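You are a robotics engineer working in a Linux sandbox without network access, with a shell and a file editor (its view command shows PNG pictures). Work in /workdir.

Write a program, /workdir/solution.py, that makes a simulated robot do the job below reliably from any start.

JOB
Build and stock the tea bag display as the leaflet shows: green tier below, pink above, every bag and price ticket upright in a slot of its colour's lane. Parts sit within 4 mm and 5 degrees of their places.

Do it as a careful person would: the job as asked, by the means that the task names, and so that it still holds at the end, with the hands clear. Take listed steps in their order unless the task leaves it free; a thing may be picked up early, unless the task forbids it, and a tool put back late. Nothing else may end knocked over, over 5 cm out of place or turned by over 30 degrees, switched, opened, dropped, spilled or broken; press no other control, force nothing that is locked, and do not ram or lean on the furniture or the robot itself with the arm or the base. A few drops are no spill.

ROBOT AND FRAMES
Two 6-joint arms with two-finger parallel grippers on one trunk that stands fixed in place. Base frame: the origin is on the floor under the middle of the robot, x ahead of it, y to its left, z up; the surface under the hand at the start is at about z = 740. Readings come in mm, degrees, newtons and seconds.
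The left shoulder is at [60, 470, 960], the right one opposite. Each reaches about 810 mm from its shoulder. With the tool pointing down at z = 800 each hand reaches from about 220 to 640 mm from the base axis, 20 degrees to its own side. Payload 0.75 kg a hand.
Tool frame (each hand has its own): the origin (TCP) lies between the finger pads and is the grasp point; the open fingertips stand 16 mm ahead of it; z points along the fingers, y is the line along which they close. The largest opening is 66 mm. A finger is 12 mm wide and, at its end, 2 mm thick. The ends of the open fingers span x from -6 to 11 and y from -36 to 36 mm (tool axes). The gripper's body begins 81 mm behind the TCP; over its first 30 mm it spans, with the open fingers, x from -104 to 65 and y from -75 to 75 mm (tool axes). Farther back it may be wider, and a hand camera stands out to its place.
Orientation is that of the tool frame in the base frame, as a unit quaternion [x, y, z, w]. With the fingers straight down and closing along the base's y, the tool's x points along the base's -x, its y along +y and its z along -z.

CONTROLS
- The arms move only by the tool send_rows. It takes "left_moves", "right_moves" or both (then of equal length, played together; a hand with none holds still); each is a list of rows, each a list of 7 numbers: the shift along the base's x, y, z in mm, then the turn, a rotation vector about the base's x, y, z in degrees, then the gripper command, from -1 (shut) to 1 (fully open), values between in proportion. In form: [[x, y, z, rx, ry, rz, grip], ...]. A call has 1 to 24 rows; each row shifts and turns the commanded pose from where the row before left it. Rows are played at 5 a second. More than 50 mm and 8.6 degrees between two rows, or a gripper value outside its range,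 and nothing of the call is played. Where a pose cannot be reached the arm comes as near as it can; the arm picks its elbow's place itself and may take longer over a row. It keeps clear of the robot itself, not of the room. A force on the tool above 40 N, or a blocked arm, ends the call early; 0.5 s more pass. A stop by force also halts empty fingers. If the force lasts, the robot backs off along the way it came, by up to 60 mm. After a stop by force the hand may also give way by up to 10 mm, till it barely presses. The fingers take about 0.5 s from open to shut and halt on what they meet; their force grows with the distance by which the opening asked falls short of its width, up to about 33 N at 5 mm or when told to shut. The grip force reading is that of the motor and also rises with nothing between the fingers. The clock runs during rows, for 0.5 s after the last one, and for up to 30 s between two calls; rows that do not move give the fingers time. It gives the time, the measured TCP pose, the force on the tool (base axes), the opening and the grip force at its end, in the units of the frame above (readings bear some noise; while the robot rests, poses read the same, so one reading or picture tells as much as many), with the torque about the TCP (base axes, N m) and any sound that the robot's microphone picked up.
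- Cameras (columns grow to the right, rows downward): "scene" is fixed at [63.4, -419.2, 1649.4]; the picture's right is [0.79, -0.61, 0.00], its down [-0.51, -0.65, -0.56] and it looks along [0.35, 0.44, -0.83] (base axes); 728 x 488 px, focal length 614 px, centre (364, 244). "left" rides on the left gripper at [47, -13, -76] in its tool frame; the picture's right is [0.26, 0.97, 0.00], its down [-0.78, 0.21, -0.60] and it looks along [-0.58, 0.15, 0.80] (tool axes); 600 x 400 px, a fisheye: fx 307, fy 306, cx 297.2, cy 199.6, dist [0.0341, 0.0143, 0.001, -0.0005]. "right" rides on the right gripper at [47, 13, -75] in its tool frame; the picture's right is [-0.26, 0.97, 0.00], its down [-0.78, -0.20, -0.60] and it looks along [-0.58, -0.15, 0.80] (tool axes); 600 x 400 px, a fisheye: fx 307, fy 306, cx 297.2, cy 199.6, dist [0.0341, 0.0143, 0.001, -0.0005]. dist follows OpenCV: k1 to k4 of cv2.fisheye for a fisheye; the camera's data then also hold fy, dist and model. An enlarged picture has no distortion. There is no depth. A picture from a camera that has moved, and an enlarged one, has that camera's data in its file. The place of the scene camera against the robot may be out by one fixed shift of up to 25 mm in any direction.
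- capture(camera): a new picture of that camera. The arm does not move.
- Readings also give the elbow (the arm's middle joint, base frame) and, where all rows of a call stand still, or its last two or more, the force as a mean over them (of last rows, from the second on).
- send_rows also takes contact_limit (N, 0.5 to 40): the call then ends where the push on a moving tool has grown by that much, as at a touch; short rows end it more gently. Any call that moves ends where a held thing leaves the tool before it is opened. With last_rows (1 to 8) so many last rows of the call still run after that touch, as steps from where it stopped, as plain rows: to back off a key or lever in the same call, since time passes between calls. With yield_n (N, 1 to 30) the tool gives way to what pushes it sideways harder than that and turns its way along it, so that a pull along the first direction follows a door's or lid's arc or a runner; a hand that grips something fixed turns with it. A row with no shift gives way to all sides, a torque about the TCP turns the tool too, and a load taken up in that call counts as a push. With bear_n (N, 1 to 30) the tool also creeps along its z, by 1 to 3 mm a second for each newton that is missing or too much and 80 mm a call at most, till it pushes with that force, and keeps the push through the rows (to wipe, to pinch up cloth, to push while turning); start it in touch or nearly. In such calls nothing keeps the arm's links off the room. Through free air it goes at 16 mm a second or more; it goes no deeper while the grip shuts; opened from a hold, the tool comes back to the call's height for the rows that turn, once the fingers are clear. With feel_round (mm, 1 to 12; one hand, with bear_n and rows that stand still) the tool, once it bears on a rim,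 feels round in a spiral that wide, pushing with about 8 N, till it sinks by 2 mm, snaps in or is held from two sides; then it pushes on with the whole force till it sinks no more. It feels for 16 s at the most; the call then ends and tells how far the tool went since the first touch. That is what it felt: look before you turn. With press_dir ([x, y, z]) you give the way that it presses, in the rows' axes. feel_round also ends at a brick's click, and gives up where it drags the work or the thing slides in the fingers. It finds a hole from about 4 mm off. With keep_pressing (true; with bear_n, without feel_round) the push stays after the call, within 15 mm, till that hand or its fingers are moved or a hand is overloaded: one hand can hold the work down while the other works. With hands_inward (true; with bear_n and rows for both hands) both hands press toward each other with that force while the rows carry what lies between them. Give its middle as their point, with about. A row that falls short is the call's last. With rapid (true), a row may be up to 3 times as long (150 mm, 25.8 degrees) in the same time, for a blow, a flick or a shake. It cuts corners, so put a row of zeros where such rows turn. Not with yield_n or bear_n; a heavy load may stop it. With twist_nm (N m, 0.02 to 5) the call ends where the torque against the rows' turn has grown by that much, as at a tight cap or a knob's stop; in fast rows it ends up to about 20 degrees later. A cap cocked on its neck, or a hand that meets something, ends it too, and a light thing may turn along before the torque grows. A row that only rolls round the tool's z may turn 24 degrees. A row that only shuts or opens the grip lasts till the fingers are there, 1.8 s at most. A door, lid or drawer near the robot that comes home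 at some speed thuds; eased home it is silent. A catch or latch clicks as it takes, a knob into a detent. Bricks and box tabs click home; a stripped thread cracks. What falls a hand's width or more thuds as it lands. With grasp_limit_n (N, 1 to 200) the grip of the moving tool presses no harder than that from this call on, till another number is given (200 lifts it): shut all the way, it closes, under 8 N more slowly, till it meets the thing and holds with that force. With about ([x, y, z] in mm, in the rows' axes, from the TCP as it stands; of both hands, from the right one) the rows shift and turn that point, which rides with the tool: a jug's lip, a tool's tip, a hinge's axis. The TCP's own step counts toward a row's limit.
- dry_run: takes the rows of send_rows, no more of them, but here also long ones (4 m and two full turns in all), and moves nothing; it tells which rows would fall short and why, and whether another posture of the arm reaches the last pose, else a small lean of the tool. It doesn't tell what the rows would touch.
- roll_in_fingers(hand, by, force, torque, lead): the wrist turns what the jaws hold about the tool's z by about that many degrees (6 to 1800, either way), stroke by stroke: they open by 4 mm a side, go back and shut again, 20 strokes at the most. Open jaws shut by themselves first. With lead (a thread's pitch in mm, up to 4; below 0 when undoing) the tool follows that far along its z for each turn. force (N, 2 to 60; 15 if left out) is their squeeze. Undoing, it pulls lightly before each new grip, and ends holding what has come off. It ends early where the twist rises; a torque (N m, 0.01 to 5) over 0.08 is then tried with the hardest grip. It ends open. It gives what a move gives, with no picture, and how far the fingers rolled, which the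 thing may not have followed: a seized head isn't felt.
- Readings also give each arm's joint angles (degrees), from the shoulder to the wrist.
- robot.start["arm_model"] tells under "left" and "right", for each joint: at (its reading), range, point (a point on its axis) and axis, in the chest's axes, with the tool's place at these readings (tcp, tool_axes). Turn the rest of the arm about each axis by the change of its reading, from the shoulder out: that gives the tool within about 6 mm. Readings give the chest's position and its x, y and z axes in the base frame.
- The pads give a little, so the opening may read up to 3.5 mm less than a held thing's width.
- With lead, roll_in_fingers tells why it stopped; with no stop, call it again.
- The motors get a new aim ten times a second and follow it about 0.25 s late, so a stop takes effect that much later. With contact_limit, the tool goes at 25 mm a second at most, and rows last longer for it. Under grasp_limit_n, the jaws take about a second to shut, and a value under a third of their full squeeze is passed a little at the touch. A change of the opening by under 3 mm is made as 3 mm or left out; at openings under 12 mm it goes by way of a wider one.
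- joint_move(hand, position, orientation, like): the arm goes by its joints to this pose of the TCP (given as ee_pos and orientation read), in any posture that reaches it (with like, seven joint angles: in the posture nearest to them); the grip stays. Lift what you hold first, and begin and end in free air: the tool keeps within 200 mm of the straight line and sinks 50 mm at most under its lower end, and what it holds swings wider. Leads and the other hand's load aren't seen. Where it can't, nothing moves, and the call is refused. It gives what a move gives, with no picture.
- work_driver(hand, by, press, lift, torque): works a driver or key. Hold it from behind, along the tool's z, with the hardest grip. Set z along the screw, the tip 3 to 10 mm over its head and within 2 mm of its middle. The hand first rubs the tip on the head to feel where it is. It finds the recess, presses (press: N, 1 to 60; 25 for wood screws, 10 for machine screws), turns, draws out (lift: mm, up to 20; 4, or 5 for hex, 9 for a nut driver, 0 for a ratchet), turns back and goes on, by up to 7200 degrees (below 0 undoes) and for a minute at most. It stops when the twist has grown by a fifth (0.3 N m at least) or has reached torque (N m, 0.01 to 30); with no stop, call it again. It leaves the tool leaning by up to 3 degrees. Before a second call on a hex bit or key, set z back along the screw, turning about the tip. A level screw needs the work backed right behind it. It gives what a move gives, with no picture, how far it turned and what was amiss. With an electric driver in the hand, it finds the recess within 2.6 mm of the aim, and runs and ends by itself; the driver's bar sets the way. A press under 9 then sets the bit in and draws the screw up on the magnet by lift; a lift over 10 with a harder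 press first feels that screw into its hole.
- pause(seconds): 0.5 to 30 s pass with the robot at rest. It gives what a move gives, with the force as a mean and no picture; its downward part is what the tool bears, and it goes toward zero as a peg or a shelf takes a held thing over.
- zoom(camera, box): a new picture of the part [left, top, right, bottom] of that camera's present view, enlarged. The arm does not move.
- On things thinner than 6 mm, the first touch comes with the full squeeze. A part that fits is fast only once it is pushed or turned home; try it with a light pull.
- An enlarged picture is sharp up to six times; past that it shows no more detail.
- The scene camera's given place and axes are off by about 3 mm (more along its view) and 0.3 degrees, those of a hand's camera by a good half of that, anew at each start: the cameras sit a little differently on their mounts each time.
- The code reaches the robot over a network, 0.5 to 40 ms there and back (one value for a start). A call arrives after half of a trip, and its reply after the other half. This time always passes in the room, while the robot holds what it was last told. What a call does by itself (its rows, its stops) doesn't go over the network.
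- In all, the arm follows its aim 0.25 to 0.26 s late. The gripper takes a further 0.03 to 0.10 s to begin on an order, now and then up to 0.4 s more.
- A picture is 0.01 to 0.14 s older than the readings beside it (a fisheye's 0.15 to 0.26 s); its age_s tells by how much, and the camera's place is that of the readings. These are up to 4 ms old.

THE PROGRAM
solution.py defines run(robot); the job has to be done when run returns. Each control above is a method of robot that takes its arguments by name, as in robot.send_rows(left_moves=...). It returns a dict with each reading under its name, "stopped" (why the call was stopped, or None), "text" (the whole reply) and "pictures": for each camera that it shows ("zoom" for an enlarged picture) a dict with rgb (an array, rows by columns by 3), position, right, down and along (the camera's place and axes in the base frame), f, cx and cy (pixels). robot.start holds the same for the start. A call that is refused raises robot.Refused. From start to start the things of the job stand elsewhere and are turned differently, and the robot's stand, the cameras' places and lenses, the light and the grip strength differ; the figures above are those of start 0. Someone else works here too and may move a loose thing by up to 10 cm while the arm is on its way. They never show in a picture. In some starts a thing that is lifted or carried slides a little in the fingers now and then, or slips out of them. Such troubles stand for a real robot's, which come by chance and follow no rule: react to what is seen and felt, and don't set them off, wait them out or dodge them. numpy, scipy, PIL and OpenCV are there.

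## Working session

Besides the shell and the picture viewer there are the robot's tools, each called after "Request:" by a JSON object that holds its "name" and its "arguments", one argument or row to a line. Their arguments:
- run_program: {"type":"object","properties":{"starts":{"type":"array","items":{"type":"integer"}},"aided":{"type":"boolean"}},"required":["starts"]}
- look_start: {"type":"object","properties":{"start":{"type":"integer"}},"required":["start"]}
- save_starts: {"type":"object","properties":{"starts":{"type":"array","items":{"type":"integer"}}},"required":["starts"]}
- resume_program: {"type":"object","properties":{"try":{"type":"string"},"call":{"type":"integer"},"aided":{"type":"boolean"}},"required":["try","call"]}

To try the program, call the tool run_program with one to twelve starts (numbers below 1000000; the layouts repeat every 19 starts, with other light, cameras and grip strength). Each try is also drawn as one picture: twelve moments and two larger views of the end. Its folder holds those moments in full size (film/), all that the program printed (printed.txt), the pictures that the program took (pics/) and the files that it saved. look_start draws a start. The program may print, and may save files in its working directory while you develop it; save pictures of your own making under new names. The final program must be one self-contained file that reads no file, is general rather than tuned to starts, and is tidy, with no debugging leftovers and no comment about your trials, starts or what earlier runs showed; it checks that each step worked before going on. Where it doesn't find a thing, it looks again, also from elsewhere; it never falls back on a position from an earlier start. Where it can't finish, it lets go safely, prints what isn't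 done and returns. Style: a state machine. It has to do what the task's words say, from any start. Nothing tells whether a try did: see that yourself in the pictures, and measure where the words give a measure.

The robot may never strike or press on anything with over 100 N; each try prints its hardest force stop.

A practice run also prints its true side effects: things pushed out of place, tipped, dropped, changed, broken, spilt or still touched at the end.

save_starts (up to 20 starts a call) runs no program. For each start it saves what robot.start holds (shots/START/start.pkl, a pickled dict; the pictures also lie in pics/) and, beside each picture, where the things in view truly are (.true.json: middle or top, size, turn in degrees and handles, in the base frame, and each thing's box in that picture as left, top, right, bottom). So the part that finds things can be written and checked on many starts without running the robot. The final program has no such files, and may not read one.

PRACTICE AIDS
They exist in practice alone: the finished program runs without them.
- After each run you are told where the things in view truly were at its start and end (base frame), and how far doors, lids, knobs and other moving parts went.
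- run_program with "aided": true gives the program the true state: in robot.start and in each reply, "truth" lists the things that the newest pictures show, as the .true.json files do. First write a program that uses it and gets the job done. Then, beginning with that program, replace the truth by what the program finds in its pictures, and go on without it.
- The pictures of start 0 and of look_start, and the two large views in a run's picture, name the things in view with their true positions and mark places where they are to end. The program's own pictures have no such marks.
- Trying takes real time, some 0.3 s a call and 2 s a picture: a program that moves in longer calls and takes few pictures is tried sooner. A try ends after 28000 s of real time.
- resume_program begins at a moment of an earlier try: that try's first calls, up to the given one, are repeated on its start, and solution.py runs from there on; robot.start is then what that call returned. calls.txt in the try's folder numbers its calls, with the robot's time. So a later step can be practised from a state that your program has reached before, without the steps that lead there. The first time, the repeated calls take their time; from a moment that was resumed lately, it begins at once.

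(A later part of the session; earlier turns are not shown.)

View /tmp/m.png

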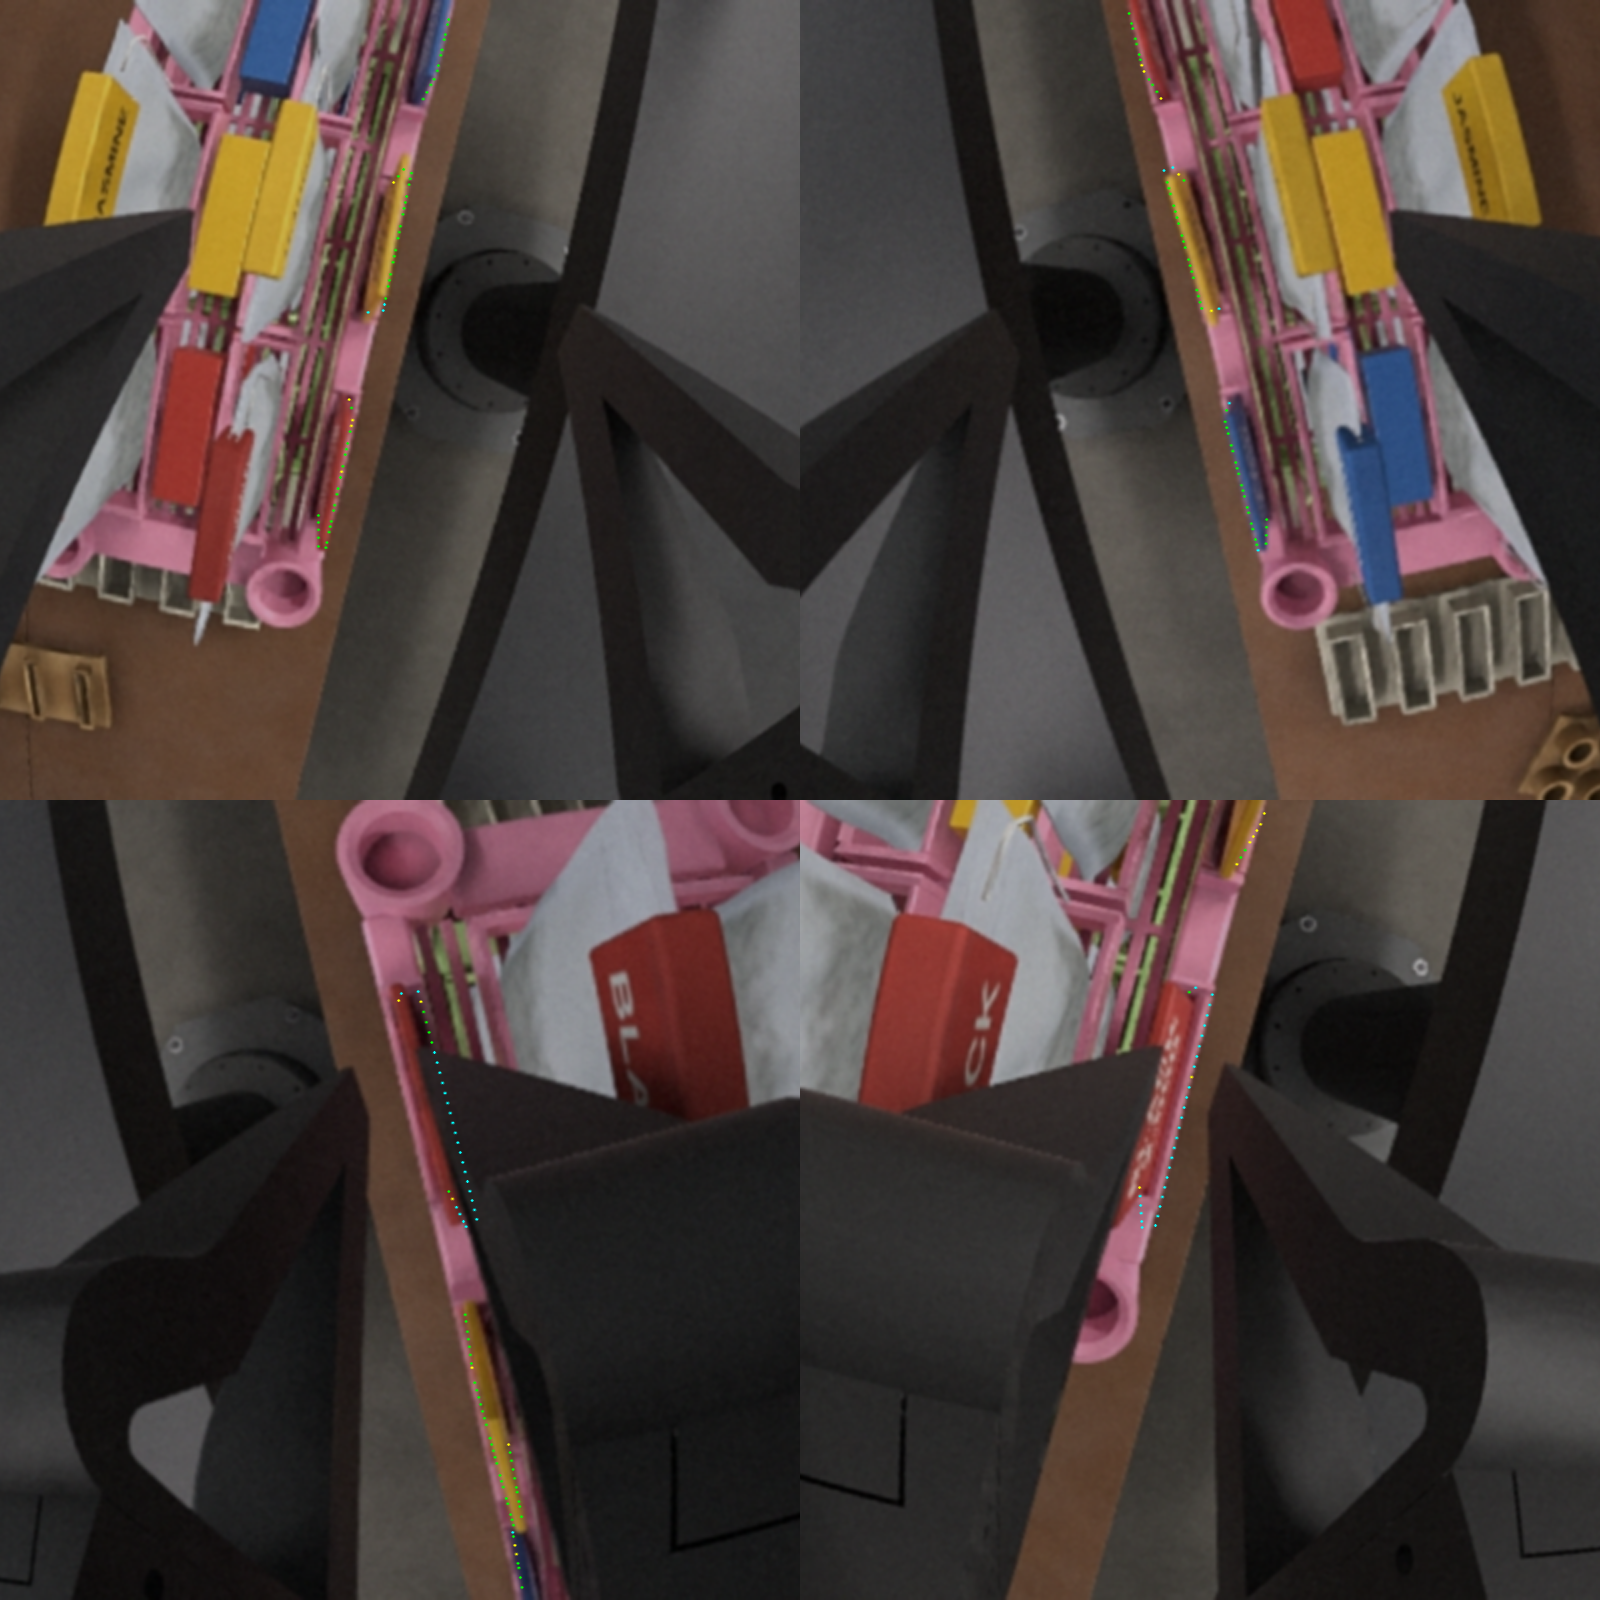

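```bash
cd /workdir && wc -l src/*.py && cat src/g_job.py
```

```text
   76 src/a_base.py
  465 src/b_vision.py
  225 src/c_parts.py
  251 src/d_arm.py
  162 src/e_plan.py
  203 src/f_sight.py
  458 src/g_job.py
 1840 total


# ---------------------------------------------------------------- the job

@dataclass(eq=False)
class Task:
    """One part's way to one seat. The turns are those of the part's frame at either end."""

    arm: Arm
    part: Thing
    seat: Seat
    grip: Grip
    turns: tuple
    cost: float
    origin: Seat
    jams: int = 0
    setbacks: int = 0


class Costs:
    """What the grips cost at each place, worked out when first asked for."""

    RELAY = 9.0

    def __init__(self, table, arms):
        self.table, self.arms = table, arms

    @functools.cache
    def at(self, arm, spot, careful, part):
        if not careful:
            return grip_costs(arm, spot)
        without = [part] + ([spot.part] if isinstance(spot, Seat) else [])
        return grip_costs(arm, spot, self.table.things(without))

    def direct(self, part, seat, careful=(True, True), source=None, arms=None):
        tasks = []
        for arm in arms or self.arms:
            ends = [self.at(arm, spot, care, part if care else None) for spot, care in zip((source or part, seat), careful)]
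            grips = grips_for(part.kind)
            total = ends[0][0] + ends[1][0] + [grip.cost() for grip in grips]
            i = int(total.argmin())
            tasks.append(Task(arm, part, seat, grips[i], (ends[0][1][i], ends[1][1][i]), total[i], part.seat))
        return min(tasks, key=lambda task: task.cost)

    def route(self, part, seat, careful=(True, True)):
        """The cost of the best way and its first leg: direct, or by a free seat that both hands reach."""
        task = self.direct(part, seat, careful)
        best = (task.cost, task)
        for relay in seat.holder.seats if task.cost > self.RELAY else ():
            if relay.kind is seat.kind and relay.part is None and relay is not seat:
                first = self.direct(part, relay, careful)
                cost = first.cost + self.RELAY + self.direct(part, seat, careful[1:] * 2, relay).cost
                best = min(best, (cost, first), key=lambda way: way[0])
        return best


class Job:
    """The state machine. Each state does one step, checks it and returns the next state."""

    OVERVIEWS = [(420, 130), (520, 190), (460, 340), (530, 440), (450, 520), (340, 230), (490, 90), (560, 300), (480, 600), (350, 420)]
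    HOVERS = (15, 11, 8)
    PUSHED = (0, 1, 1, 1.5, 0, 0)
    PATIENCE = 12
    INSPECTIONS = {1: ("green", 0), 4: ("pink", -50)}
    NUDGES = np.array([(0, 0, 0), (0, 0, 0), (0, 1.5, 0), (0, -1.5, 0), (1.5, 0, 0), (-1.5, 0, 0)])

    def __init__(self, robot):
        self.robot, self.table = robot, Table()
        self.belief = self.table.belief
        self.arms = [Arm(robot, side, self.belief) for side in HANDS]
        self.away, self.inspected, self.setbacks, self.given_up = set(), set(), 0, False
        self.task = self.waiting = self.second_leg = None
        self.front = self.back = self.stack = None

    def run(self, state):
        while state is not None:
            try:
                state = state()
            except (Trouble, self.robot.Refused) as trouble:
                print(f"Setback: {trouble}")
                self.setbacks += 1
                state = self.recover if self.setbacks <= self.PATIENCE else None if self.given_up else self.give_up
        self.report()

    # ------------------------------------------------------------ moving about

    def rest_pose(self, arm):
        return pose((270, arm.outward * 500, 1080)) @ Grip(22, True, 0).in_part(TIER, arm)

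    def travel(self, arm, goal):
        """Takes the tool, with its load, to a pose; the other arm makes room first."""
        for other in self.away - {arm}:
            self.rest(other)
        self.away.add(arm)
        arm.sync()
        points, load = hand_points(arm.opening), arm.load.family() if arm.load else []
        if load:
            outline = hull_points(arm.load)
            points = np.vstack([points, apply(arm.load.pose, outline - UP * 6 * (outline[:, 2:] < 1))])
        arm.follow(find_route(arm, goal, points, self.table.things(load)), 30 if load else 42)

    def rest(self, arm):
        self.travel(arm, self.rest_pose(arm))
        self.away.remove(arm)

    def viewpoint(self, arm, goals):
        """Looks from the first of these poses that is in reach and clear of everything."""
        for goal in goals:
            joints = arm.joints_for(goal)
            if arm.link.slack(joints) > 2 and clearances(arm, [joints], hand_points(66), self.table.things())[0] > 12:
                self.travel(arm, goal)
                arm.set_opening(66)
                self.table.look(arm)
                return True
        return False

    def overview(self, arm, x, y, heights=(1000, 970, 940, 910, 1050)):
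        if self.viewpoint(arm, [pose((x, y, z)) @ Grip(32, True, 0).in_part(TIER, arm) for z in heights]):
            for thing in self.table.missing():
                if self.table.find(thing) and thing.seat is not None:
                    self.judge(thing.seat)

    def back_off(self, arm):
        """Takes the tool straight up, as far as it can go."""
        for rise in (35, 25, 15):
            if arm.line(arm.tool(), shifted(arm.tool(), UP * rise)) is not None:
                return arm.move(shifted(arm.tool(), UP * rise))

    # ------------------------------------------------------------ states: what to do

    def survey(self):
        for arm in self.arms:
            arm.jump(arm.joints_for(self.rest_pose(arm)))
        for arm in self.arms:
            for x, y in self.OVERVIEWS[:5]:
                self.overview(arm, x, arm.outward * y)
        return self.choose

    def search(self):
        """Looks for what is missing: first where it was last, then all over the table."""
        thing = self.table.missing()[0]
        x, y = thing.place()[:2]
        free = sorted((arm for arm in self.arms if arm.load is None), key=lambda arm: -arm.outward * y)
        near = [(arm, x + ahead, y + arm.outward * aside, (910, 940, 970, 1000, 1050))
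                for arm in free for ahead, aside in ((0, 20), (-70, 80), (60, 80), (0, -60)) if x > 0]
        far = [(arm, x, arm.outward * y) for arm in free for x, y in self.OVERVIEWS[::-1]]
        for spot in near + far:
            self.overview(*spot)
            if thing.found:
                return self.choose
        print(f"The {thing} was not found.")
        return self.give_up

    def stages(self):
        """The seats to fill, step by step as on the leaflet."""
        green, pink = self.table.green, self.table.pink
        steps = [(green, BAG), (green, POST), (green, TIER), (pink, BAG), (pink, TICKET)]
        return [[seat for seat in tier.seats if seat.kind is kind] for tier, kind in steps]

    def choose(self):
        if self.table.missing():
            return self.search
        if self.front is None:
            self.lay_out()
        built = all(seat.filled() for seat in self.stages()[1])
        if not self.front.filled() or not (self.back.filled() or built):
            return self.choose_swap
        for step, seats in enumerate(self.stages()):
            if not all(seat.filled() for seat in seats):
                self.inspected.discard(step)
                self.task = self.next_task([seat for seat in seats if not seat.filled()])
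                return self.approach
            if step in self.INSPECTIONS and step not in self.inspected:
                self.inspected.add(step)
                return functools.partial(self.inspect, *self.INSPECTIONS[step])
        return self.finish

    def lay_out(self):
        """The display is built where the pink tier lies, in reach of both arms; that one waits behind."""
        table = self.table
        table.leaflet.pose, table.leaflet.found = pose(table.green.place() + (88, 0, 0)), True
        x = table.pink.place()[0]

        def free_place(x, wanted):
            outline = hull_points(table.green)
            outline = outline[outline[:, 2] > 10]
            for y in sorted(np.arange(-150, 151, 3) + table.pink.place()[1], key=lambda y: abs(y - wanted)):
                points = outline + (x, y, TABLE_Z + 20) - UP * 10
                if distances([t for store in table.stores for t in store.family()], points).min() > 13:
                    return flat_pose(x, y, TABLE_Z, 0)
            raise Trouble("no room for the tiers")

        self.front = Seat(None, TIER, free_place(x, 0), 0, TIER.opening, "green")
        self.back = Seat(None, TIER, free_place(x + 144, 0), 0, TIER.opening, "pink")
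        self.stack = Seat(None, TIER, shifted(self.front.place, UP * 40), 0, TIER.opening, "pink")

    def choose_swap(self):
        """One hand holds the pink tier aside while the other brings the green one to the front."""
        table, costs = self.table, Costs(self.table, self.arms)
        if self.waiting and self.front.filled():
            self.task, self.waiting = self.waiting, None
            return self.carry
        if self.waiting:
            self.rest(self.waiting.arm)
            free = [arm for arm in self.arms if arm is not self.waiting.arm]
            self.task = costs.direct(table.green, self.front, arms=free)
        elif self.front.filled():
            self.task = costs.direct(table.pink, self.back)
        else:
            ways = []
            for one, other in (self.arms, self.arms[::-1]):
                rest = costs.direct(table.green, self.front, (True, False), arms=[other]).cost
                direct, by_stack = (costs.direct(table.pink, seat, (True, False), arms=[one])
                                    for seat in (self.back, self.stack))
                onward = costs.direct(table.pink, self.back, (False, False), self.stack).cost
                ways += [(rest + direct.cost, direct), (rest + by_stack.cost + onward, by_stack)]
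            self.task = self.waiting = min(ways, key=lambda way: way[0])[1]
        return self.approach

    def next_task(self, seats):
        costs, kind = Costs(self.table, self.arms), seats[0].kind
        if self.second_leg:
            (part, seat), self.second_leg = self.second_leg, None
            return costs.direct(part, seat)
        for seat in seats:
            if seat.part is not None and seat.suits(seat.part):
                return costs.direct(seat.part, seat)
        every = [seat for stage in self.stages() for seat in stage]
        later = [seat for seat in every if seat.kind is kind and not seat.filled()]
        parts = [p for p in self.table.parts + [self.table.pink] if p.kind is kind and not (p.seat in every and p.seat.filled())]
        table = np.array([[min(costs.route(part, seat, (seat in seats, False))[0], 1e3) if seat.suits(part) else 1e6
                           for seat in later] for part in parts])
        pairs = [(parts[i], later[j]) for i, j in zip(*linear_sum_assignment(table)) if later[j] in seats]
        ways = [(*costs.route(part, seat), seat) for part, seat in pairs if seat.part is None]

        def urgency(way):
            cost, task, seat = way
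            upright = lean_of(task.turns[0]) < 1
            return (np.isfinite(cost), task.seat is not seat, seat.place[0, 3], upright, task.grip.tilt > 34,
                    task.arm in self.away, cost)

        cost, task, seat = max(ways, key=urgency)
        if task.seat is not seat:
            self.second_leg = (task.part, seat)
        return task

    # ------------------------------------------------------------ states: one part's way

    def grasp_pose(self, above=0.0):
        task = self.task
        return task.part.stance() @ task.turns[0] @ pose(UP * above) @ task.grip.in_part(task.part.kind, task.arm)

    def seated_pose(self, above=0.0, twist=0.0):
        """The tool's pose that holds the part so far above its seat."""
        task = self.task
        place = task.seat.world() @ pose(self.NUDGES[task.jams] + UP * above, spin("z", twist)) @ task.turns[1]
        return place @ inverse(task.part.pose)

    def hover_pose(self):
        """The tool's pose that holds the part clear above its seat, as high as the arm reaches."""
        arm, depth = self.task.arm, self.task.seat.depth
        poses = [self.seated_pose(depth + hover) for hover in self.HOVERS]
        return next((p for p in poses if arm.link.slack(arm.joints_for(p)) > 0.9), poses[-1])

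    def approach(self):
        arm, part = self.task.arm, self.task.part
        if not np.isfinite(self.task.cost):
            raise Trouble(f"the {part} or its place is out of reach")
        arm.set_opening(part.opening)
        self.travel(arm, self.grasp_pose(part.kind.rise))
        self.table.look(arm)
        if self.table.recheck(part):
            return self.grasp
        holder = part.parent
        self.table.lose(holder if holder and not agrees(self.table.tally(holder.family()), 0.4) else part)
        raise Trouble(f"the {part} is not where it was")

    def grasp(self):
        arm, part = self.task.arm, self.task.part
        kind = part.kind
        arm.settle(self.grasp_pose(kind.rise), within=2.5)
        if part.opening < kind.opening:
            arm.settle(self.grasp_pose(19), within=0.9)
        arm.settle(self.grasp_pose(), within=1.5)
        arm.shut(kind.squeeze)
        if not arm.holds(part):
            raise Trouble(f"the fingers missed the {part}")
        ideal = self.task.grip.in_part(kind, arm)
        off = inverse(ideal) @ inverse(self.grasp_pose() @ inverse(ideal)) @ arm.tool()
        slip = np.r_[off[:3, 3], rotvec(off[:3, :3])] * (1, 0, 1, 0, 1, 0)
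        held = ideal @ pose(slip[:3], from_rotvec(slip[3:]))
        self.belief.put(part, inverse(held), arm.hand, (0.2, 0.5, 0.5, 0.5, 0.3, 0.3), ideal[:3, 3])
        part.sit_on(None)
        arm.load = part
        return self.lift

    def lift(self):
        arm, part = self.task.arm, self.task.part
        arm.move(shifted(arm.tool(), UP * part.kind.rise), 10)
        self.table.look(arm)
        return self.choose if self.task is self.waiting else self.carry

    def carry(self):
        self.travel(self.task.arm, self.hover_pose())
        return self.align

    def offset(self):
        """Where the foot of the held part is, from its seat."""
        return self.task.part.place() - self.task.seat.world()[:3, 3]

    def align(self):
        arm, part, seat = self.task.arm, self.task.part, self.task.seat
        for _ in range(3):
            self.table.look(arm)
            off = norm(self.offset()[:2])
            arm.settle(self.seated_pose(seat.depth + 5), part.pose[:3, 3], part.kind.aim if seat.depth else 3)
            if off < 4:
                break
        return self.insert

    def insert(self):
        arm, part, seat = self.task.arm, self.task.part, self.task.seat
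        floor = -part.kind.press
        for _ in range(4):
            before = self.offset()[2]
            aim = max(before - 12, floor)
            arm.move(self.seated_pose(aim, part.kind.twist * (aim == floor)), 5, free=False)
            if aim == floor or before - self.offset()[2] < 3:
                break
        if part.kind is TIER and seat.depth:
            self.belief.loosen(part, self.PUSHED, UP * part.kind.grip_height)
            self.table.look(arm)
        feet = [(0, side * part.hull.high[1] * 0.9, 0) for side in (1, -1)]
        if apply(inverse(seat.world()) @ part.world(), feet)[:, 2].max() > (0.62 * seat.depth or 12):
            return self.unjam
        if floor > 0:
            arm.settle(self.seated_pose(floor), part.pose[:3, 3], part.kind.aim)
        return self.release

    def unjam(self):
        task = self.task
        task.arm.move(self.hover_pose())
        if task.jams + 1 == len(self.NUDGES):
            raise Trouble(f"the {task.part} does not go in")
        task.jams += 1
        self.belief.loosen(task.part, self.PUSHED, UP * task.part.kind.grip_height)
        self.belief.loosen(task.seat.holder or self.table.green, ON_TABLE)
        return self.align

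    def release(self):
        arm, part, seat = self.task.arm, self.task.part, self.task.seat
        aside = np.clip(self.offset() * (1, 1, 0), -3, 3) * (part.kind is BAG)
        arm.load = None
        part.sit_on(seat)
        spread = ON_TABLE * 3 if seat.holder is None else np.multiply(part.kind.play, 0.5)
        self.belief.put(part, shifted(seat.place, aside), seat.holder, spread)
        arm.set_opening(seat.opening)
        arm.move(shifted(arm.tool(), UP * part.kind.rise), 12)
        return self.verify

    def verify(self):
        arm, part, seat = self.task.arm, self.task.part, self.task.seat
        self.table.look(arm)
        if self.table.recheck(part):
            self.judge(seat)
        else:
            self.table.lose(part)
        return self.choose

    def judge(self, seat):
        part = seat.part
        part.checked = seat.holds_well() or part.redone >= 4
        part.redone += not part.checked

    def inspect(self, colour, x):
        """Looks over a stocked tier with both hands; what is out of place gets set again."""
        tier = getattr(self.table, colour)
        for arm in sorted(self.arms, key=lambda arm: arm not in self.away):
            goals = [tier.world() @ pose((x, arm.outward * y, 180 - TIER.grip_height)) @ Grip(tilt, True, 0).in_part(TIER, arm)
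                     for y in (30, 70, 110) for tilt in (28, 36, 44)]
            for seat in tier.seats if self.viewpoint(arm, goals) else ():
                if seat.part is not None and seat.part.checked and self.table.recheck(seat.part):
                    self.judge(seat)
        return self.choose

    # ------------------------------------------------------------ states: trouble, and the end

    def recover(self):
        """Finds out what the hands still hold, and goes on from there."""
        reply, task, self.second_leg = self.robot.pause(seconds=1), self.task, None
        for arm in self.arms:
            arm.take(reply)
            if arm.load is not None and not arm.holds(arm.load):
                self.table.lose(arm.load)
                arm.load = None
        if self.waiting and self.waiting.arm.load is None:
            self.waiting = None
        if task is None:
            return self.choose
        self.task = task if task.arm.load else None
        if task.arm.load is None:
            task.arm.set_opening(task.part.opening)
        self.back_off(task.arm)
        if self.task is None or task is self.waiting:
            return self.choose
        task.setbacks, task.jams = task.setbacks + 1 + (task.jams > 0), 0
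        if task.setbacks > 1 and task.origin is not None:
            return self.turn_back
        return self.carry

    def turn_back(self):
        """Returns the part to where it came from, to look things over and grip it anew."""
        task = self.task
        task.seat, task.origin, task.turns = task.origin, None, task.turns[:1] * 2
        self.inspected.clear()
        return self.carry

    def give_up(self):
        """Sets down what the hands hold, and takes them away."""
        self.given_up = True
        for task in (self.task, self.waiting):
            if task is not None and task.arm.load is not None:
                self.set_down(task.arm)
        return self.finish

    def set_down(self, arm):
        part = arm.load
        outline, things = apply(part.world(), hull_points(part)), self.table.things(part.family())
        down = TABLE_Z + 1 - outline[:, 2].min()
        shifts = [np.array([x, y, down]) for x in range(-400, 401, 20) for y in range(-500, 501, 20)]
        for shift in sorted(shifts, key=norm):
            goal, points = shifted(arm.tool(), shift), outline + shift + UP * 15
            if (abs(points[:, 0].mean() - self.front.place[0, 3] - 100) < 110
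                    and arm.line(shifted(goal, UP * 30), goal) is not None
                    and distances(things, np.vstack([points, apply(goal, hand_points(66))])).min() > 10):
                self.travel(arm, shifted(goal, UP * 30))
                arm.move(goal, 5, free=False)
                break
        arm.load = None
        arm.set_opening(part.kind.opening)
        self.table.lose(part)
        self.back_off(arm)

    def finish(self):
        for arm in list(self.away):
            self.rest(arm)

    def report(self):
        names = ("green tier's bags", "posts", "pink tier on the posts", "pink tier's bags", "price tickets")
        counts = [(name, sum(seat.filled() and seat.holds_well() for seat in seats), len(seats))
                  for name, seats in zip(names, self.stages())]
        undone = [f"{name} ({done} of {count} in place)" for name, done, count in counts if done < count]
        print("Not done: " + "; ".join(undone) if undone else "The display is built and stocked.")


def run(robot):
    job = Job(robot)
    job.run(job.survey)
```

```bash
cd /workdir && cat src/a_base.py src/c_parts.py src/f_sight.py
```

```text
"""Builds and stocks the two-tier tea bag display with a two-armed robot."""
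import collections
import functools
import itertools
from dataclasses import dataclass

import cv2
import numpy as np
from scipy.optimize import linear_sum_assignment
from scipy.spatial.transform import Rotation

UP = np.array([0.0, 0.0, 1.0])
HANDS = ("left", "right")


# ---------------------------------------------------------------- poses

def turn(axis, degrees):
    return Rotation.from_euler(axis, degrees, degrees=True).as_matrix()


def from_rotvec(degrees):
    return Rotation.from_rotvec(degrees, degrees=True).as_matrix()


def rotvec(rot):
    return Rotation.from_matrix(rot).as_rotvec(degrees=True)


def pose(place=(0, 0, 0), rot=None):
    out = np.eye(4)
    out[:3, 3] = place
    if rot is not None:
        out[:3, :3] = rot
    return out


def flat_pose(x, y, z, yaw):
    return pose((x, y, z), turn("z", yaw))


def inverse(a):
    return pose(-a[:3, :3].T @ a[:3, 3], a[:3, :3].T)


def apply(a, points):
    return np.asarray(points, float) @ a[:3, :3].T + a[:3, 3]


def shifted(a, by):
    return pose(a[:3, 3] + np.asarray(by, float), a[:3, :3])


def gap(a, b):
    """Shift (mm) and turn (degrees) that lead from pose a to pose b, in base axes."""
    return np.r_[b[:3, 3] - a[:3, 3], rotvec(b[:3, :3] @ a[:3, :3].T)]


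def moved(a, step):
    return pose(a[:3, 3] + step[:3], from_rotvec(step[3:]) @ a[:3, :3])


def yaw_of(a):
    return float(np.degrees(np.arctan2(a[1, 0] - a[0, 1], a[0, 0] + a[1, 1])))


def lean_of(a):
    return float(np.degrees(np.arccos(np.clip(a[2, 2], -1, 1))))


def norm(v):
    return float(np.linalg.norm(v))


def unit(v):
    return np.asarray(v, float) / norm(v)


# ---------------------------------------------------------------- the things (x to the back, y to the left)

TABLE_Z = 740.0
LANES = {"red": 83.0, "yellow": 0.0, "blue": -83.0}
TAGS = tuple(LANES)
SOCKETS = [(x, y) for y in (145.0, -145.0) for x in (50.0, -50.0)]
STOREY = 139.0
ON_TABLE = np.array([1, 1, 0, 0, 0, 0.4])


@dataclass(frozen=True)
class Kind:
    """How one kind of part is handled. Its faces are pinched, along its own x."""

    name: str
    grip_height: float
    thickness: float
    opening: float
    squeeze: float
    rise: float
    aim: float
    press: float
    play: tuple
    room: float = 2.5
    twist: float = 0.0
    offsets: tuple = (0,)
    spins: tuple = (0,)
    leans: tuple = (0,)


BAG = Kind("tea bag", grip_height=100, thickness=8, opening=28, squeeze=14, rise=35, aim=1.4, press=-2,
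           play=(1.2, 1.0, 0.5, 0.4, 0.8, 1.5), leans=(0, 5))
POST = Kind("post", grip_height=125, thickness=20, opening=38, squeeze=20, rise=38, aim=1.1, press=5,
            play=(0.3, 0.3, 0.5, 0.7, 0.7, 0), spins=tuple(range(0, 360, 20)))
TICKET = Kind("price ticket", grip_height=46, thickness=2.3, opening=34, squeeze=15, rise=28, aim=0.7, press=1,
              play=(0.3, 0.5, 0.5, 0.3, 4, 1.2), room=-4, twist=2, leans=(0, 4, 8, 13))
TIER = Kind("tier", grip_height=44, thickness=30, opening=43, squeeze=200, rise=32, aim=1.2, press=4,
            play=(1, 1, 0.7, 0.3, 0.3, 0.4), offsets=(0, 11, -11, 72, -72, 83, -83))


class Thing(Body):
    """A part, or a holder of parts. Its hull is what the hands and their loads keep clear of."""

    def __init__(self, name, shape, hull, marks=(), kind=None, colour=None):
        super().__init__(name, shape, np.eye(4))
        self.hull, self.marks, self.kind, self.colour = hull, list(marks), kind, colour
        self.seats, self.seat, self.checked, self.found, self.redone = [], None, False, False, 0

    def __str__(self):
        return self.name if self.colour is None else f"{self.colour} {self.name}"

    @property
    def opening(self):
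        return self.kind.opening if self.seat is None else self.seat.opening

    def stance(self):
        """The pose in which it is picked up: where they have room, the fingers set it upright in its slot."""
        if self.seat is None or self.kind is not TICKET or self.opening < self.kind.opening:
            return self.world()
        lean, pivot = rotvec((inverse(self.seat.world()) @ self.world())[:3, :3])[1], UP * self.seat.depth / 2
        return self.world() @ pose(pivot, turn("y", -lean)) @ pose(-pivot)

    def family(self):
        return [self] + [t for seat in self.seats if seat.part for t in seat.part.family()]

    def sit_on(self, seat):
        if self.seat is not None:
            self.seat.part = None
        self.seat, self.checked = seat, False
        if seat is not None:
            seat.part = self

    def add_seat(self, kind, place, depth, colour=None, opening=None, play=None):
        self.seats.append(Seat(self, kind, pose(place), depth, opening or kind.opening, colour, play or kind.play))


@dataclass(eq=False)
class Seat:
    """A place for one part: on a holder, or on the table. The fingers have room for `opening` there."""

    holder: Thing
    kind: Kind
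    place: np.ndarray
    depth: float
    opening: float
    colour: str = None
    play: tuple = None
    part: Thing = None

    def world(self):
        return self.place if self.holder is None else self.holder.world() @ self.place

    stance = world

    def suits(self, part):
        return part.kind is self.kind and part.colour == self.colour

    def errors(self):
        """How far (mm, degrees) the part's middle is from where it should be."""
        off, middle = inverse(self.world()) @ self.part.world(), self.part.hull.middle
        return norm(apply(off, middle) - middle), lean_of(off) if self.kind is POST else norm(rotvec(off[:3, :3]))

    def holds_well(self):
        shift, angle = self.errors()
        return shift < 12 if self.holder is None else shift < 3.3 and angle < 4

    def filled(self):
        return self.part is not None and self.suits(self.part) and self.part.checked


def block(half_x, half_y, top):
    return Shape().box((-half_x, half_x), (-half_y, half_y), (0, top), "hidden", False).done()


def make_tier(colour):
    shape = Shape()
    for x, y in SOCKETS:
        shape.cylinder(x, y, 15.55, (17.9 if colour == "green" else 0, 40), colour)
        if colour == "green":
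            shape.cylinder(x, y, 14.5, (0, 17.9), "black", False)
    for side in (1, -1):
        shape.box((side * 52, side * 63.95), (-131.9, 131.9), (15.3, 28.5), colour)
        shape.box((-40, 40), (side * 130, side * 149.9), (14.8, 28.9), colour)
    shape.box((-53, 53), (-131, 131), (18, 22), colour, False)
    if colour == "green":  # its back takes on the colour of what lies behind it
        shape.box((63, 64.4), (-132, 132), (15, 28.3), "hidden", False)
    for lane, y in LANES.items():
        shape.box((-9.4, 9.4), (y - 29.9, y + 29.9), (22.2, 41.9), lane)
        for side in (1, -1):
            shape.box((side * 12, side * 38), (y - 40, y + 40), (22, 42), colour, False)
        if colour == "pink":
            shape.box((-64.1, -53), (y - 29.3, y + 29.3), (28.5, 39.8), colour)
        else:
            shape.box((-64.4, -63), (y - 31, y + 31), (15, 28.8), "hidden", False)
    marks = [(0, y + along, 42, (lane,), 2) for lane, y in LANES.items() for along in (-18, 0, 18)]
    marks += [(x, y, 30, (colour,), 1) for x in (-57, -25, 25, 57) for y in (-140, -83, 0, 83, 140)]
    tier = Thing("tier", shape.done(), block(65.5, 160.5, 43), marks, TIER, colour)
    for x in (25, -25):
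        for lane, y in LANES.items():
            tier.add_seat(BAG, (x, y, 22.5), 19.5, lane)
    if colour == "green":
        for x, y in SOCKETS:
            tier.add_seat(POST, (x, y, 22), 18)
        tier.add_seat(TIER, (0, 0, STOREY), 18, "pink")
    else:
        for lane, y in LANES.items():
            tier.add_seat(TICKET, (-58.5, y, 29), 11, lane, opening=9.5)
    return tier


def part_shape(kind, colour):
    if kind is BAG:
        shape = Shape().box((-3.9, 3.9), (-20.7, 20.7), (78.3, 103.5), colour)
        shape.box((-1, 1), (-35, 35), (0, 100), "white", False)
        return shape.box((-6, 6), (-30, 30), (0, 65), "white", False).done()
    if kind is POST:
        return Shape().cylinder(0, 0, 10.05, (3, 132), colour).done()
    return Shape().box((-1.15, 1.15), (-24.6, 24.6), (0, 44), colour).done()


def make_part(kind):
    if kind is BAG:
        hull = Shape().box((-8, 8), (-36, 36), (0, 70), "hidden").box((-1.5, 1.5), (-36, 36), (70, 102), "hidden")
        hull.box((-4, 4), (-21, 21), (78, 106), "hidden").done()
    elif kind is POST:
        hull = Shape().cylinder(0, 0, 10, (0, 135), "hidden").done()
    else:
        hull = block(1.5, 25, 44)
    return Thing(kind.name, part_shape(kind, "white"), hull, kind=kind)


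def part_marks(kind, x, y, z):
    """What a part that stands at (x, y, z) on a holder looks like, whatever its colour."""
    if kind is BAG:
        return [(x, y + side, z + 100, TAGS, 1) for side in (-12, 12)]
    if kind is POST:
        return [(x, y, z + height, ("white",), 1) for height in (45, 90, 130)]
    return [(x, y + side, z + height, TAGS, 0.5) for side in (-18, 0, 18) for height in (24, 40)]


def make_caddy():
    shape = Shape().box((-135.7, 135.7), (-46.3, 46.3), (0, 1), "white")
    places = (np.arange(6) - 2.5) * 46
    for x in places:
        shape.box((x - 13, x + 13), (-40.3, 40.3), (1, 23.6), "white")
    marks = [(x, y, 12, ("white",), 0.25) for x in places for y in (-36, 36)]
    caddy = Thing("caddy", shape.done(), block(136, 46, 26), marks)
    for x in places:
        caddy.add_seat(BAG, (x, 0, 6), 20)
    return caddy


def make_post_stand():
    shape = Shape().box((-45, 45), (-45, 45), (0, 8), "brown", False)
    places = [(x, y) for x in (-24, 24) for y in (-24, 24)]
    for x, y in places:
        shape.cylinder(x, y, 16, (0, 32), "brown", False)
    marks = [(x, y, 10, ("brown",), 0.4) for x in (-42, 0, 42) for y in (-42, 0, 42)]
    marks += [(x, y, 138, ("white",), -0.5) for x, y in ((-55, 0), (55, 0), (0, 55), (0, -55), (0, 0))]
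    stand = Thing("post stand", shape.done(), block(45, 45, 32), marks)
    for x, y in places:
        stand.add_seat(POST, (x, y, 8), 24)
    return stand


def make_ticket_stand():
    shape = Shape().box((-58, 58), (-34, 34), (0, 6), "brown", False)
    places = (-44, 0, 44)
    for x in places:
        shape.box((x - 5, x + 5), (-29, 29), (0, 18), "brown", False)
    marks = [(x, y, 30, ("brown",), 0.5) for x in places for y in (-38, 38)]
    stand = Thing("ticket stand", shape.done(), block(58, 34, 19), marks)
    for x in places:
        stand.add_seat(TICKET, (x, 0, 6), 12, play=(2.5, 2, 0.5, 0.3, 5, 3))
    return stand


def make_leaflet():
    """The room taken by the leaflet, which leans back from its foot."""
    hull = Shape()
    for low in range(0, 320, 40):
        hull.box((low * 0.2, 140), (-225, 225), (low, low + 40), "hidden", False)
    return Thing("leaflet", None, hull.done())


# ---------------------------------------------------------------- keeping track of the things

def agrees(tally, share=0.6, least=8):
    return tally[0] >= max(least, share * tally[1])


def disagrees(tally):
    return tally[1] >= 24 and tally[0] < 0.4 * tally[1]


class Table:
    """Everything on the table, and what the hands' cameras have shown of it."""

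    IN_SEAT = np.array([0.5, 0.3, 0.1, 0.15, 0.3, 0.4])
    SLIDE = (0.2, 0.7, 5, 0.7, 0.3, 0.3)
    NARROW, WIDE = (3.5, 1.5), (10, 6, 3, 1.5)

    def __init__(self):
        self.belief = Belief()
        self.green, self.pink = make_tier("green"), make_tier("pink")
        self.stores = [make_caddy(), make_caddy(), make_post_stand(), make_ticket_stand()]
        self.holders = [self.green, self.pink] + self.stores
        self.leaflet = make_leaflet()
        self.parts = []
        for holder in self.holders:
            self.belief.add(holder, ON_TABLE)
        for seat in (seat for store in self.stores for seat in store.seats):
            part = self.belief.add(make_part(seat.kind), self.IN_SEAT)
            part.pose, part.parent = seat.place, seat.holder
            part.sit_on(seat)
            self.parts.append(part)

    def things(self, without=()):
        return [t for t in self.holders + self.parts + [self.leaflet] if t.found and t not in without]

    def missing(self):
        return [t for t in self.holders + self.parts if not t.found and t.parent is None]

    def lose(self, thing):
        """Notes that a thing is no longer where it was."""
        self.belief.put(thing, thing.world(), None, ON_TABLE)
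        thing.sit_on(None)
        for member in thing.family():
            member.found = False

    def targets(self, view):
        eye = view.pose()[:3, 3]
        return [t for t in self.things() if t.shape is not None and len(t.shape.rims)
                and norm(apply(t.world(), t.shape.middle) - eye) < 560 and view.may_show(t)]

    def look(self, arm):
        """Takes a picture and corrects the belief by it."""
        self.view = arm.view()
        self.register(arm)

    def register(self, arm):
        view, belief = self.view, self.belief
        targets = self.targets(view)
        fixed = [t for t in targets if t.parent is None]
        for holder in fixed:
            belief.loosen(holder, ON_TABLE * 0.08)
        doubt = min([norm(belief.doubt(t, arm.camera, t.place())) for t in fixed], default=0)
        before = belief.snapshot()
        if doubt > 4:
            self.tallies = self.fit_trusted(targets, self.WIDE, belief.swing(view, targets, min(doubt / 2, 9)))
        else:
            self.tallies = self.fit_trusted(targets, self.NARROW)
        if not agrees(self.tally(targets), 0.6):
            first, tallies, merit = belief.snapshot(), self.tallies, self.merit(targets)
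            belief.restore(before)
            belief.loosen(arm.hand, arm.HAND_SPREAD * 2)
            for holder in fixed:
                belief.loosen(holder, ON_TABLE * 1.5)
            self.tallies = self.fit_trusted(targets, self.WIDE, belief.swing(view, targets, 4))
            if self.merit(targets) < merit + 10:
                belief.restore(first)
                self.tallies = tallies
        if arm.load is not None:
            self.follow_slide(arm.load)

    def follow_slide(self, part):
        """A held part may have slid down in the fingers."""
        before, tallies, height = self.belief.snapshot(), self.tallies, part.place()[2]
        slides = [np.array([0, 0, -down, 0, 0, 0]) for down in (0, 4, 8, 12)]
        self.refit(part, self.SLIDE, slides, UP * part.kind.grip_height, share=0.5, gain=6)
        if part.kind is not TIER and part.place()[2] > height - 2.5:
            self.belief.restore(before)
            self.tallies = tallies

    def fit_trusted(self, targets, reaches, guess=None):
        """Fits the last picture, leaving out the things that are not where they were."""
        before = self.belief.snapshot()
        tallies = self.belief.fit([self.view], targets, reaches, guess)
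        trusted = [t for t in targets if not disagrees(tallies[t])]
        if len(trusted) < len(targets):
            self.belief.restore(before)
            tallies.update(self.belief.fit([self.view], trusted, reaches, guess))
        return tallies

    def tally(self, things):
        return sum((self.tallies.get(t, 0) for t in things), np.zeros(2, int))

    def merit(self, things):
        good, tested = self.tally(things)
        return 2 * good - tested + 20 * good / max(tested, 1)

    def refit(self, thing, spread, guesses=(np.zeros(6),), pivot=None, reaches=(4, 2, 1.5), share=0.6, least=8,
              gain=-np.inf):
        """Lets one thing move in the last picture, from each guess. True if it then lies on its edges.

        The new pose is kept only if its merit is higher by `gain`.
        """
        family, before, tallies = thing.family(), self.belief.snapshot(), self.tallies
        best = (self.merit(family) + gain, tallies, before)
        for guess in guesses:
            self.belief.restore(before)
            self.belief.loosen(thing, spread, pivot)
            state = np.zeros(len(self.belief.cov))
            state[thing.columns] = guess
            self.tallies = tallies | self.belief.fit([self.view], family, reaches, state)
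            if agrees(self.tally(family), share, least) and self.merit(family) > best[0]:
                best = (self.merit(family), self.tallies, self.belief.snapshot())
        self.tallies = best[1]
        self.belief.restore(best[2])
        return agrees(self.tally(family), share, least)

    def recheck(self, part):
        """Measures anew, in the last picture, how a part stands. False if it does not show there."""
        if part.parent is None:
            return self.refit(part, ON_TABLE * 3, reaches=self.WIDE, share=0.45)
        leans = (0, 5, -5, 10, -10) if part.kind is TICKET else (0,)
        guesses = [np.array([0, 0, 0, 0, lean - rotvec(part.pose[:3, :3])[1], 0]) for lean in leans]
        self.refit(part, part.seat.play, guesses, share=0.45)
        if not agrees(self.tally([part]), 0.7):
            self.try_riding_high(part)
        return agrees(self.tally([part]), 0.45)

    def try_riding_high(self, part):
        """A part may have caught on the rim of its seat, at one end or at both."""
        before, tallies, depth = self.belief.snapshot(), self.tallies, part.seat.depth
        askew = min(np.degrees(depth / 2 / part.hull.high[1]), 6)
        guesses = [np.array([0, 0, depth * up, askew * side, 0, 0]) for up, side in ((0.5, 1), (0.5, -1), (1, 0))]
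        self.refit(part, (0.5, 1.5, depth / 2, askew, 0.5, 0.5), guesses, share=0.7, least=20, gain=12)
        off = gap(part.seat.place, part.pose)
        if abs(off[3]) < 0.6 * askew and off[2] < 0.8 * depth:
            self.belief.restore(before)
            self.tallies = tallies

    def find(self, thing):
        return self.find_seated(thing) or (thing in self.holders and self.locate(thing))

    def find_seated(self, part):
        """Tries a lost part in each empty seat that the last picture shows."""
        fits, before = [], self.belief.snapshot()
        seats = [seat for holder in self.holders if holder.found for seat in holder.seats]
        for seat in (seat for seat in seats if seat.kind is part.kind and seat.part is None):
            part.found = True
            part.sit_on(seat)
            self.belief.put(part, seat.place, seat.holder, self.IN_SEAT)
            self.tallies[part] = np.zeros(2, int)
            if self.view.may_show(part) and self.recheck(part) and agrees(self.tallies[part], 0.7, 14):
                fits.append((self.merit([part]), seat, self.belief.snapshot()))
            self.belief.restore(before)
            part.sit_on(None)
        part.found = bool(fits)
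        if fits:
            _, seat, after = max(fits, key=lambda fit: fit[0])
            self.belief.restore(after)
            part.sit_on(seat)
        return part.found

    def locate(self, holder):
        """Searches the last picture for a holder that stands on the table."""
        view, family = self.view, holder.family()
        marks = holder.marks + [mark for seat in holder.seats if seat.part
                                for mark in part_marks(seat.kind, *seat.place[:3, 3])]
        x, y = view.on_level(view.centre, TABLE_Z)[:2]
        for score, place in candidates([view], marks, (x - 260, x + 260, y - 300, y + 300), np.arange(-60, 61, 4), 3):
            if score < 0.65 or distances(self.things(family), place[None, :3, 3] + UP * 20)[0] < 15:
                continue
            before = self.belief.snapshot()
            self.belief.put(holder, place, None, ON_TABLE * 25)
            for thing in family:
                thing.found = True
                if thing.kind in (BAG, TICKET) and not thing.checked:
                    self.read_colour(thing)
            tallies = self.belief.fit([view], self.targets(view), (12, 8, 4, 2))
            own = [tallies.get(t, np.zeros(2)) for t in family if len(t.shape.rims)]
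            if agrees(sum(own), 0.7, min(34, 11 * len(own)) if holder in self.stores else 60) and all(agrees(tally, 0.4, 4) for tally in own):
                self.tallies.update(tallies)
                return True
            self.belief.restore(before)
            for thing in family:
                thing.found = False
        return False

    def read_colour(self, part):
        spots = skin((-6, -14, part.kind.grip_height - 6), (6, 14, part.kind.grip_height + 2), 3)
        pixels = self.view.project(apply(part.world(), spots))
        part.colour = max(TAGS, key=lambda colour: self.view.share_at(pixels, MATERIALS.index(colour)).sum())
        part.shape = part_shape(part.kind, part.colour)
```

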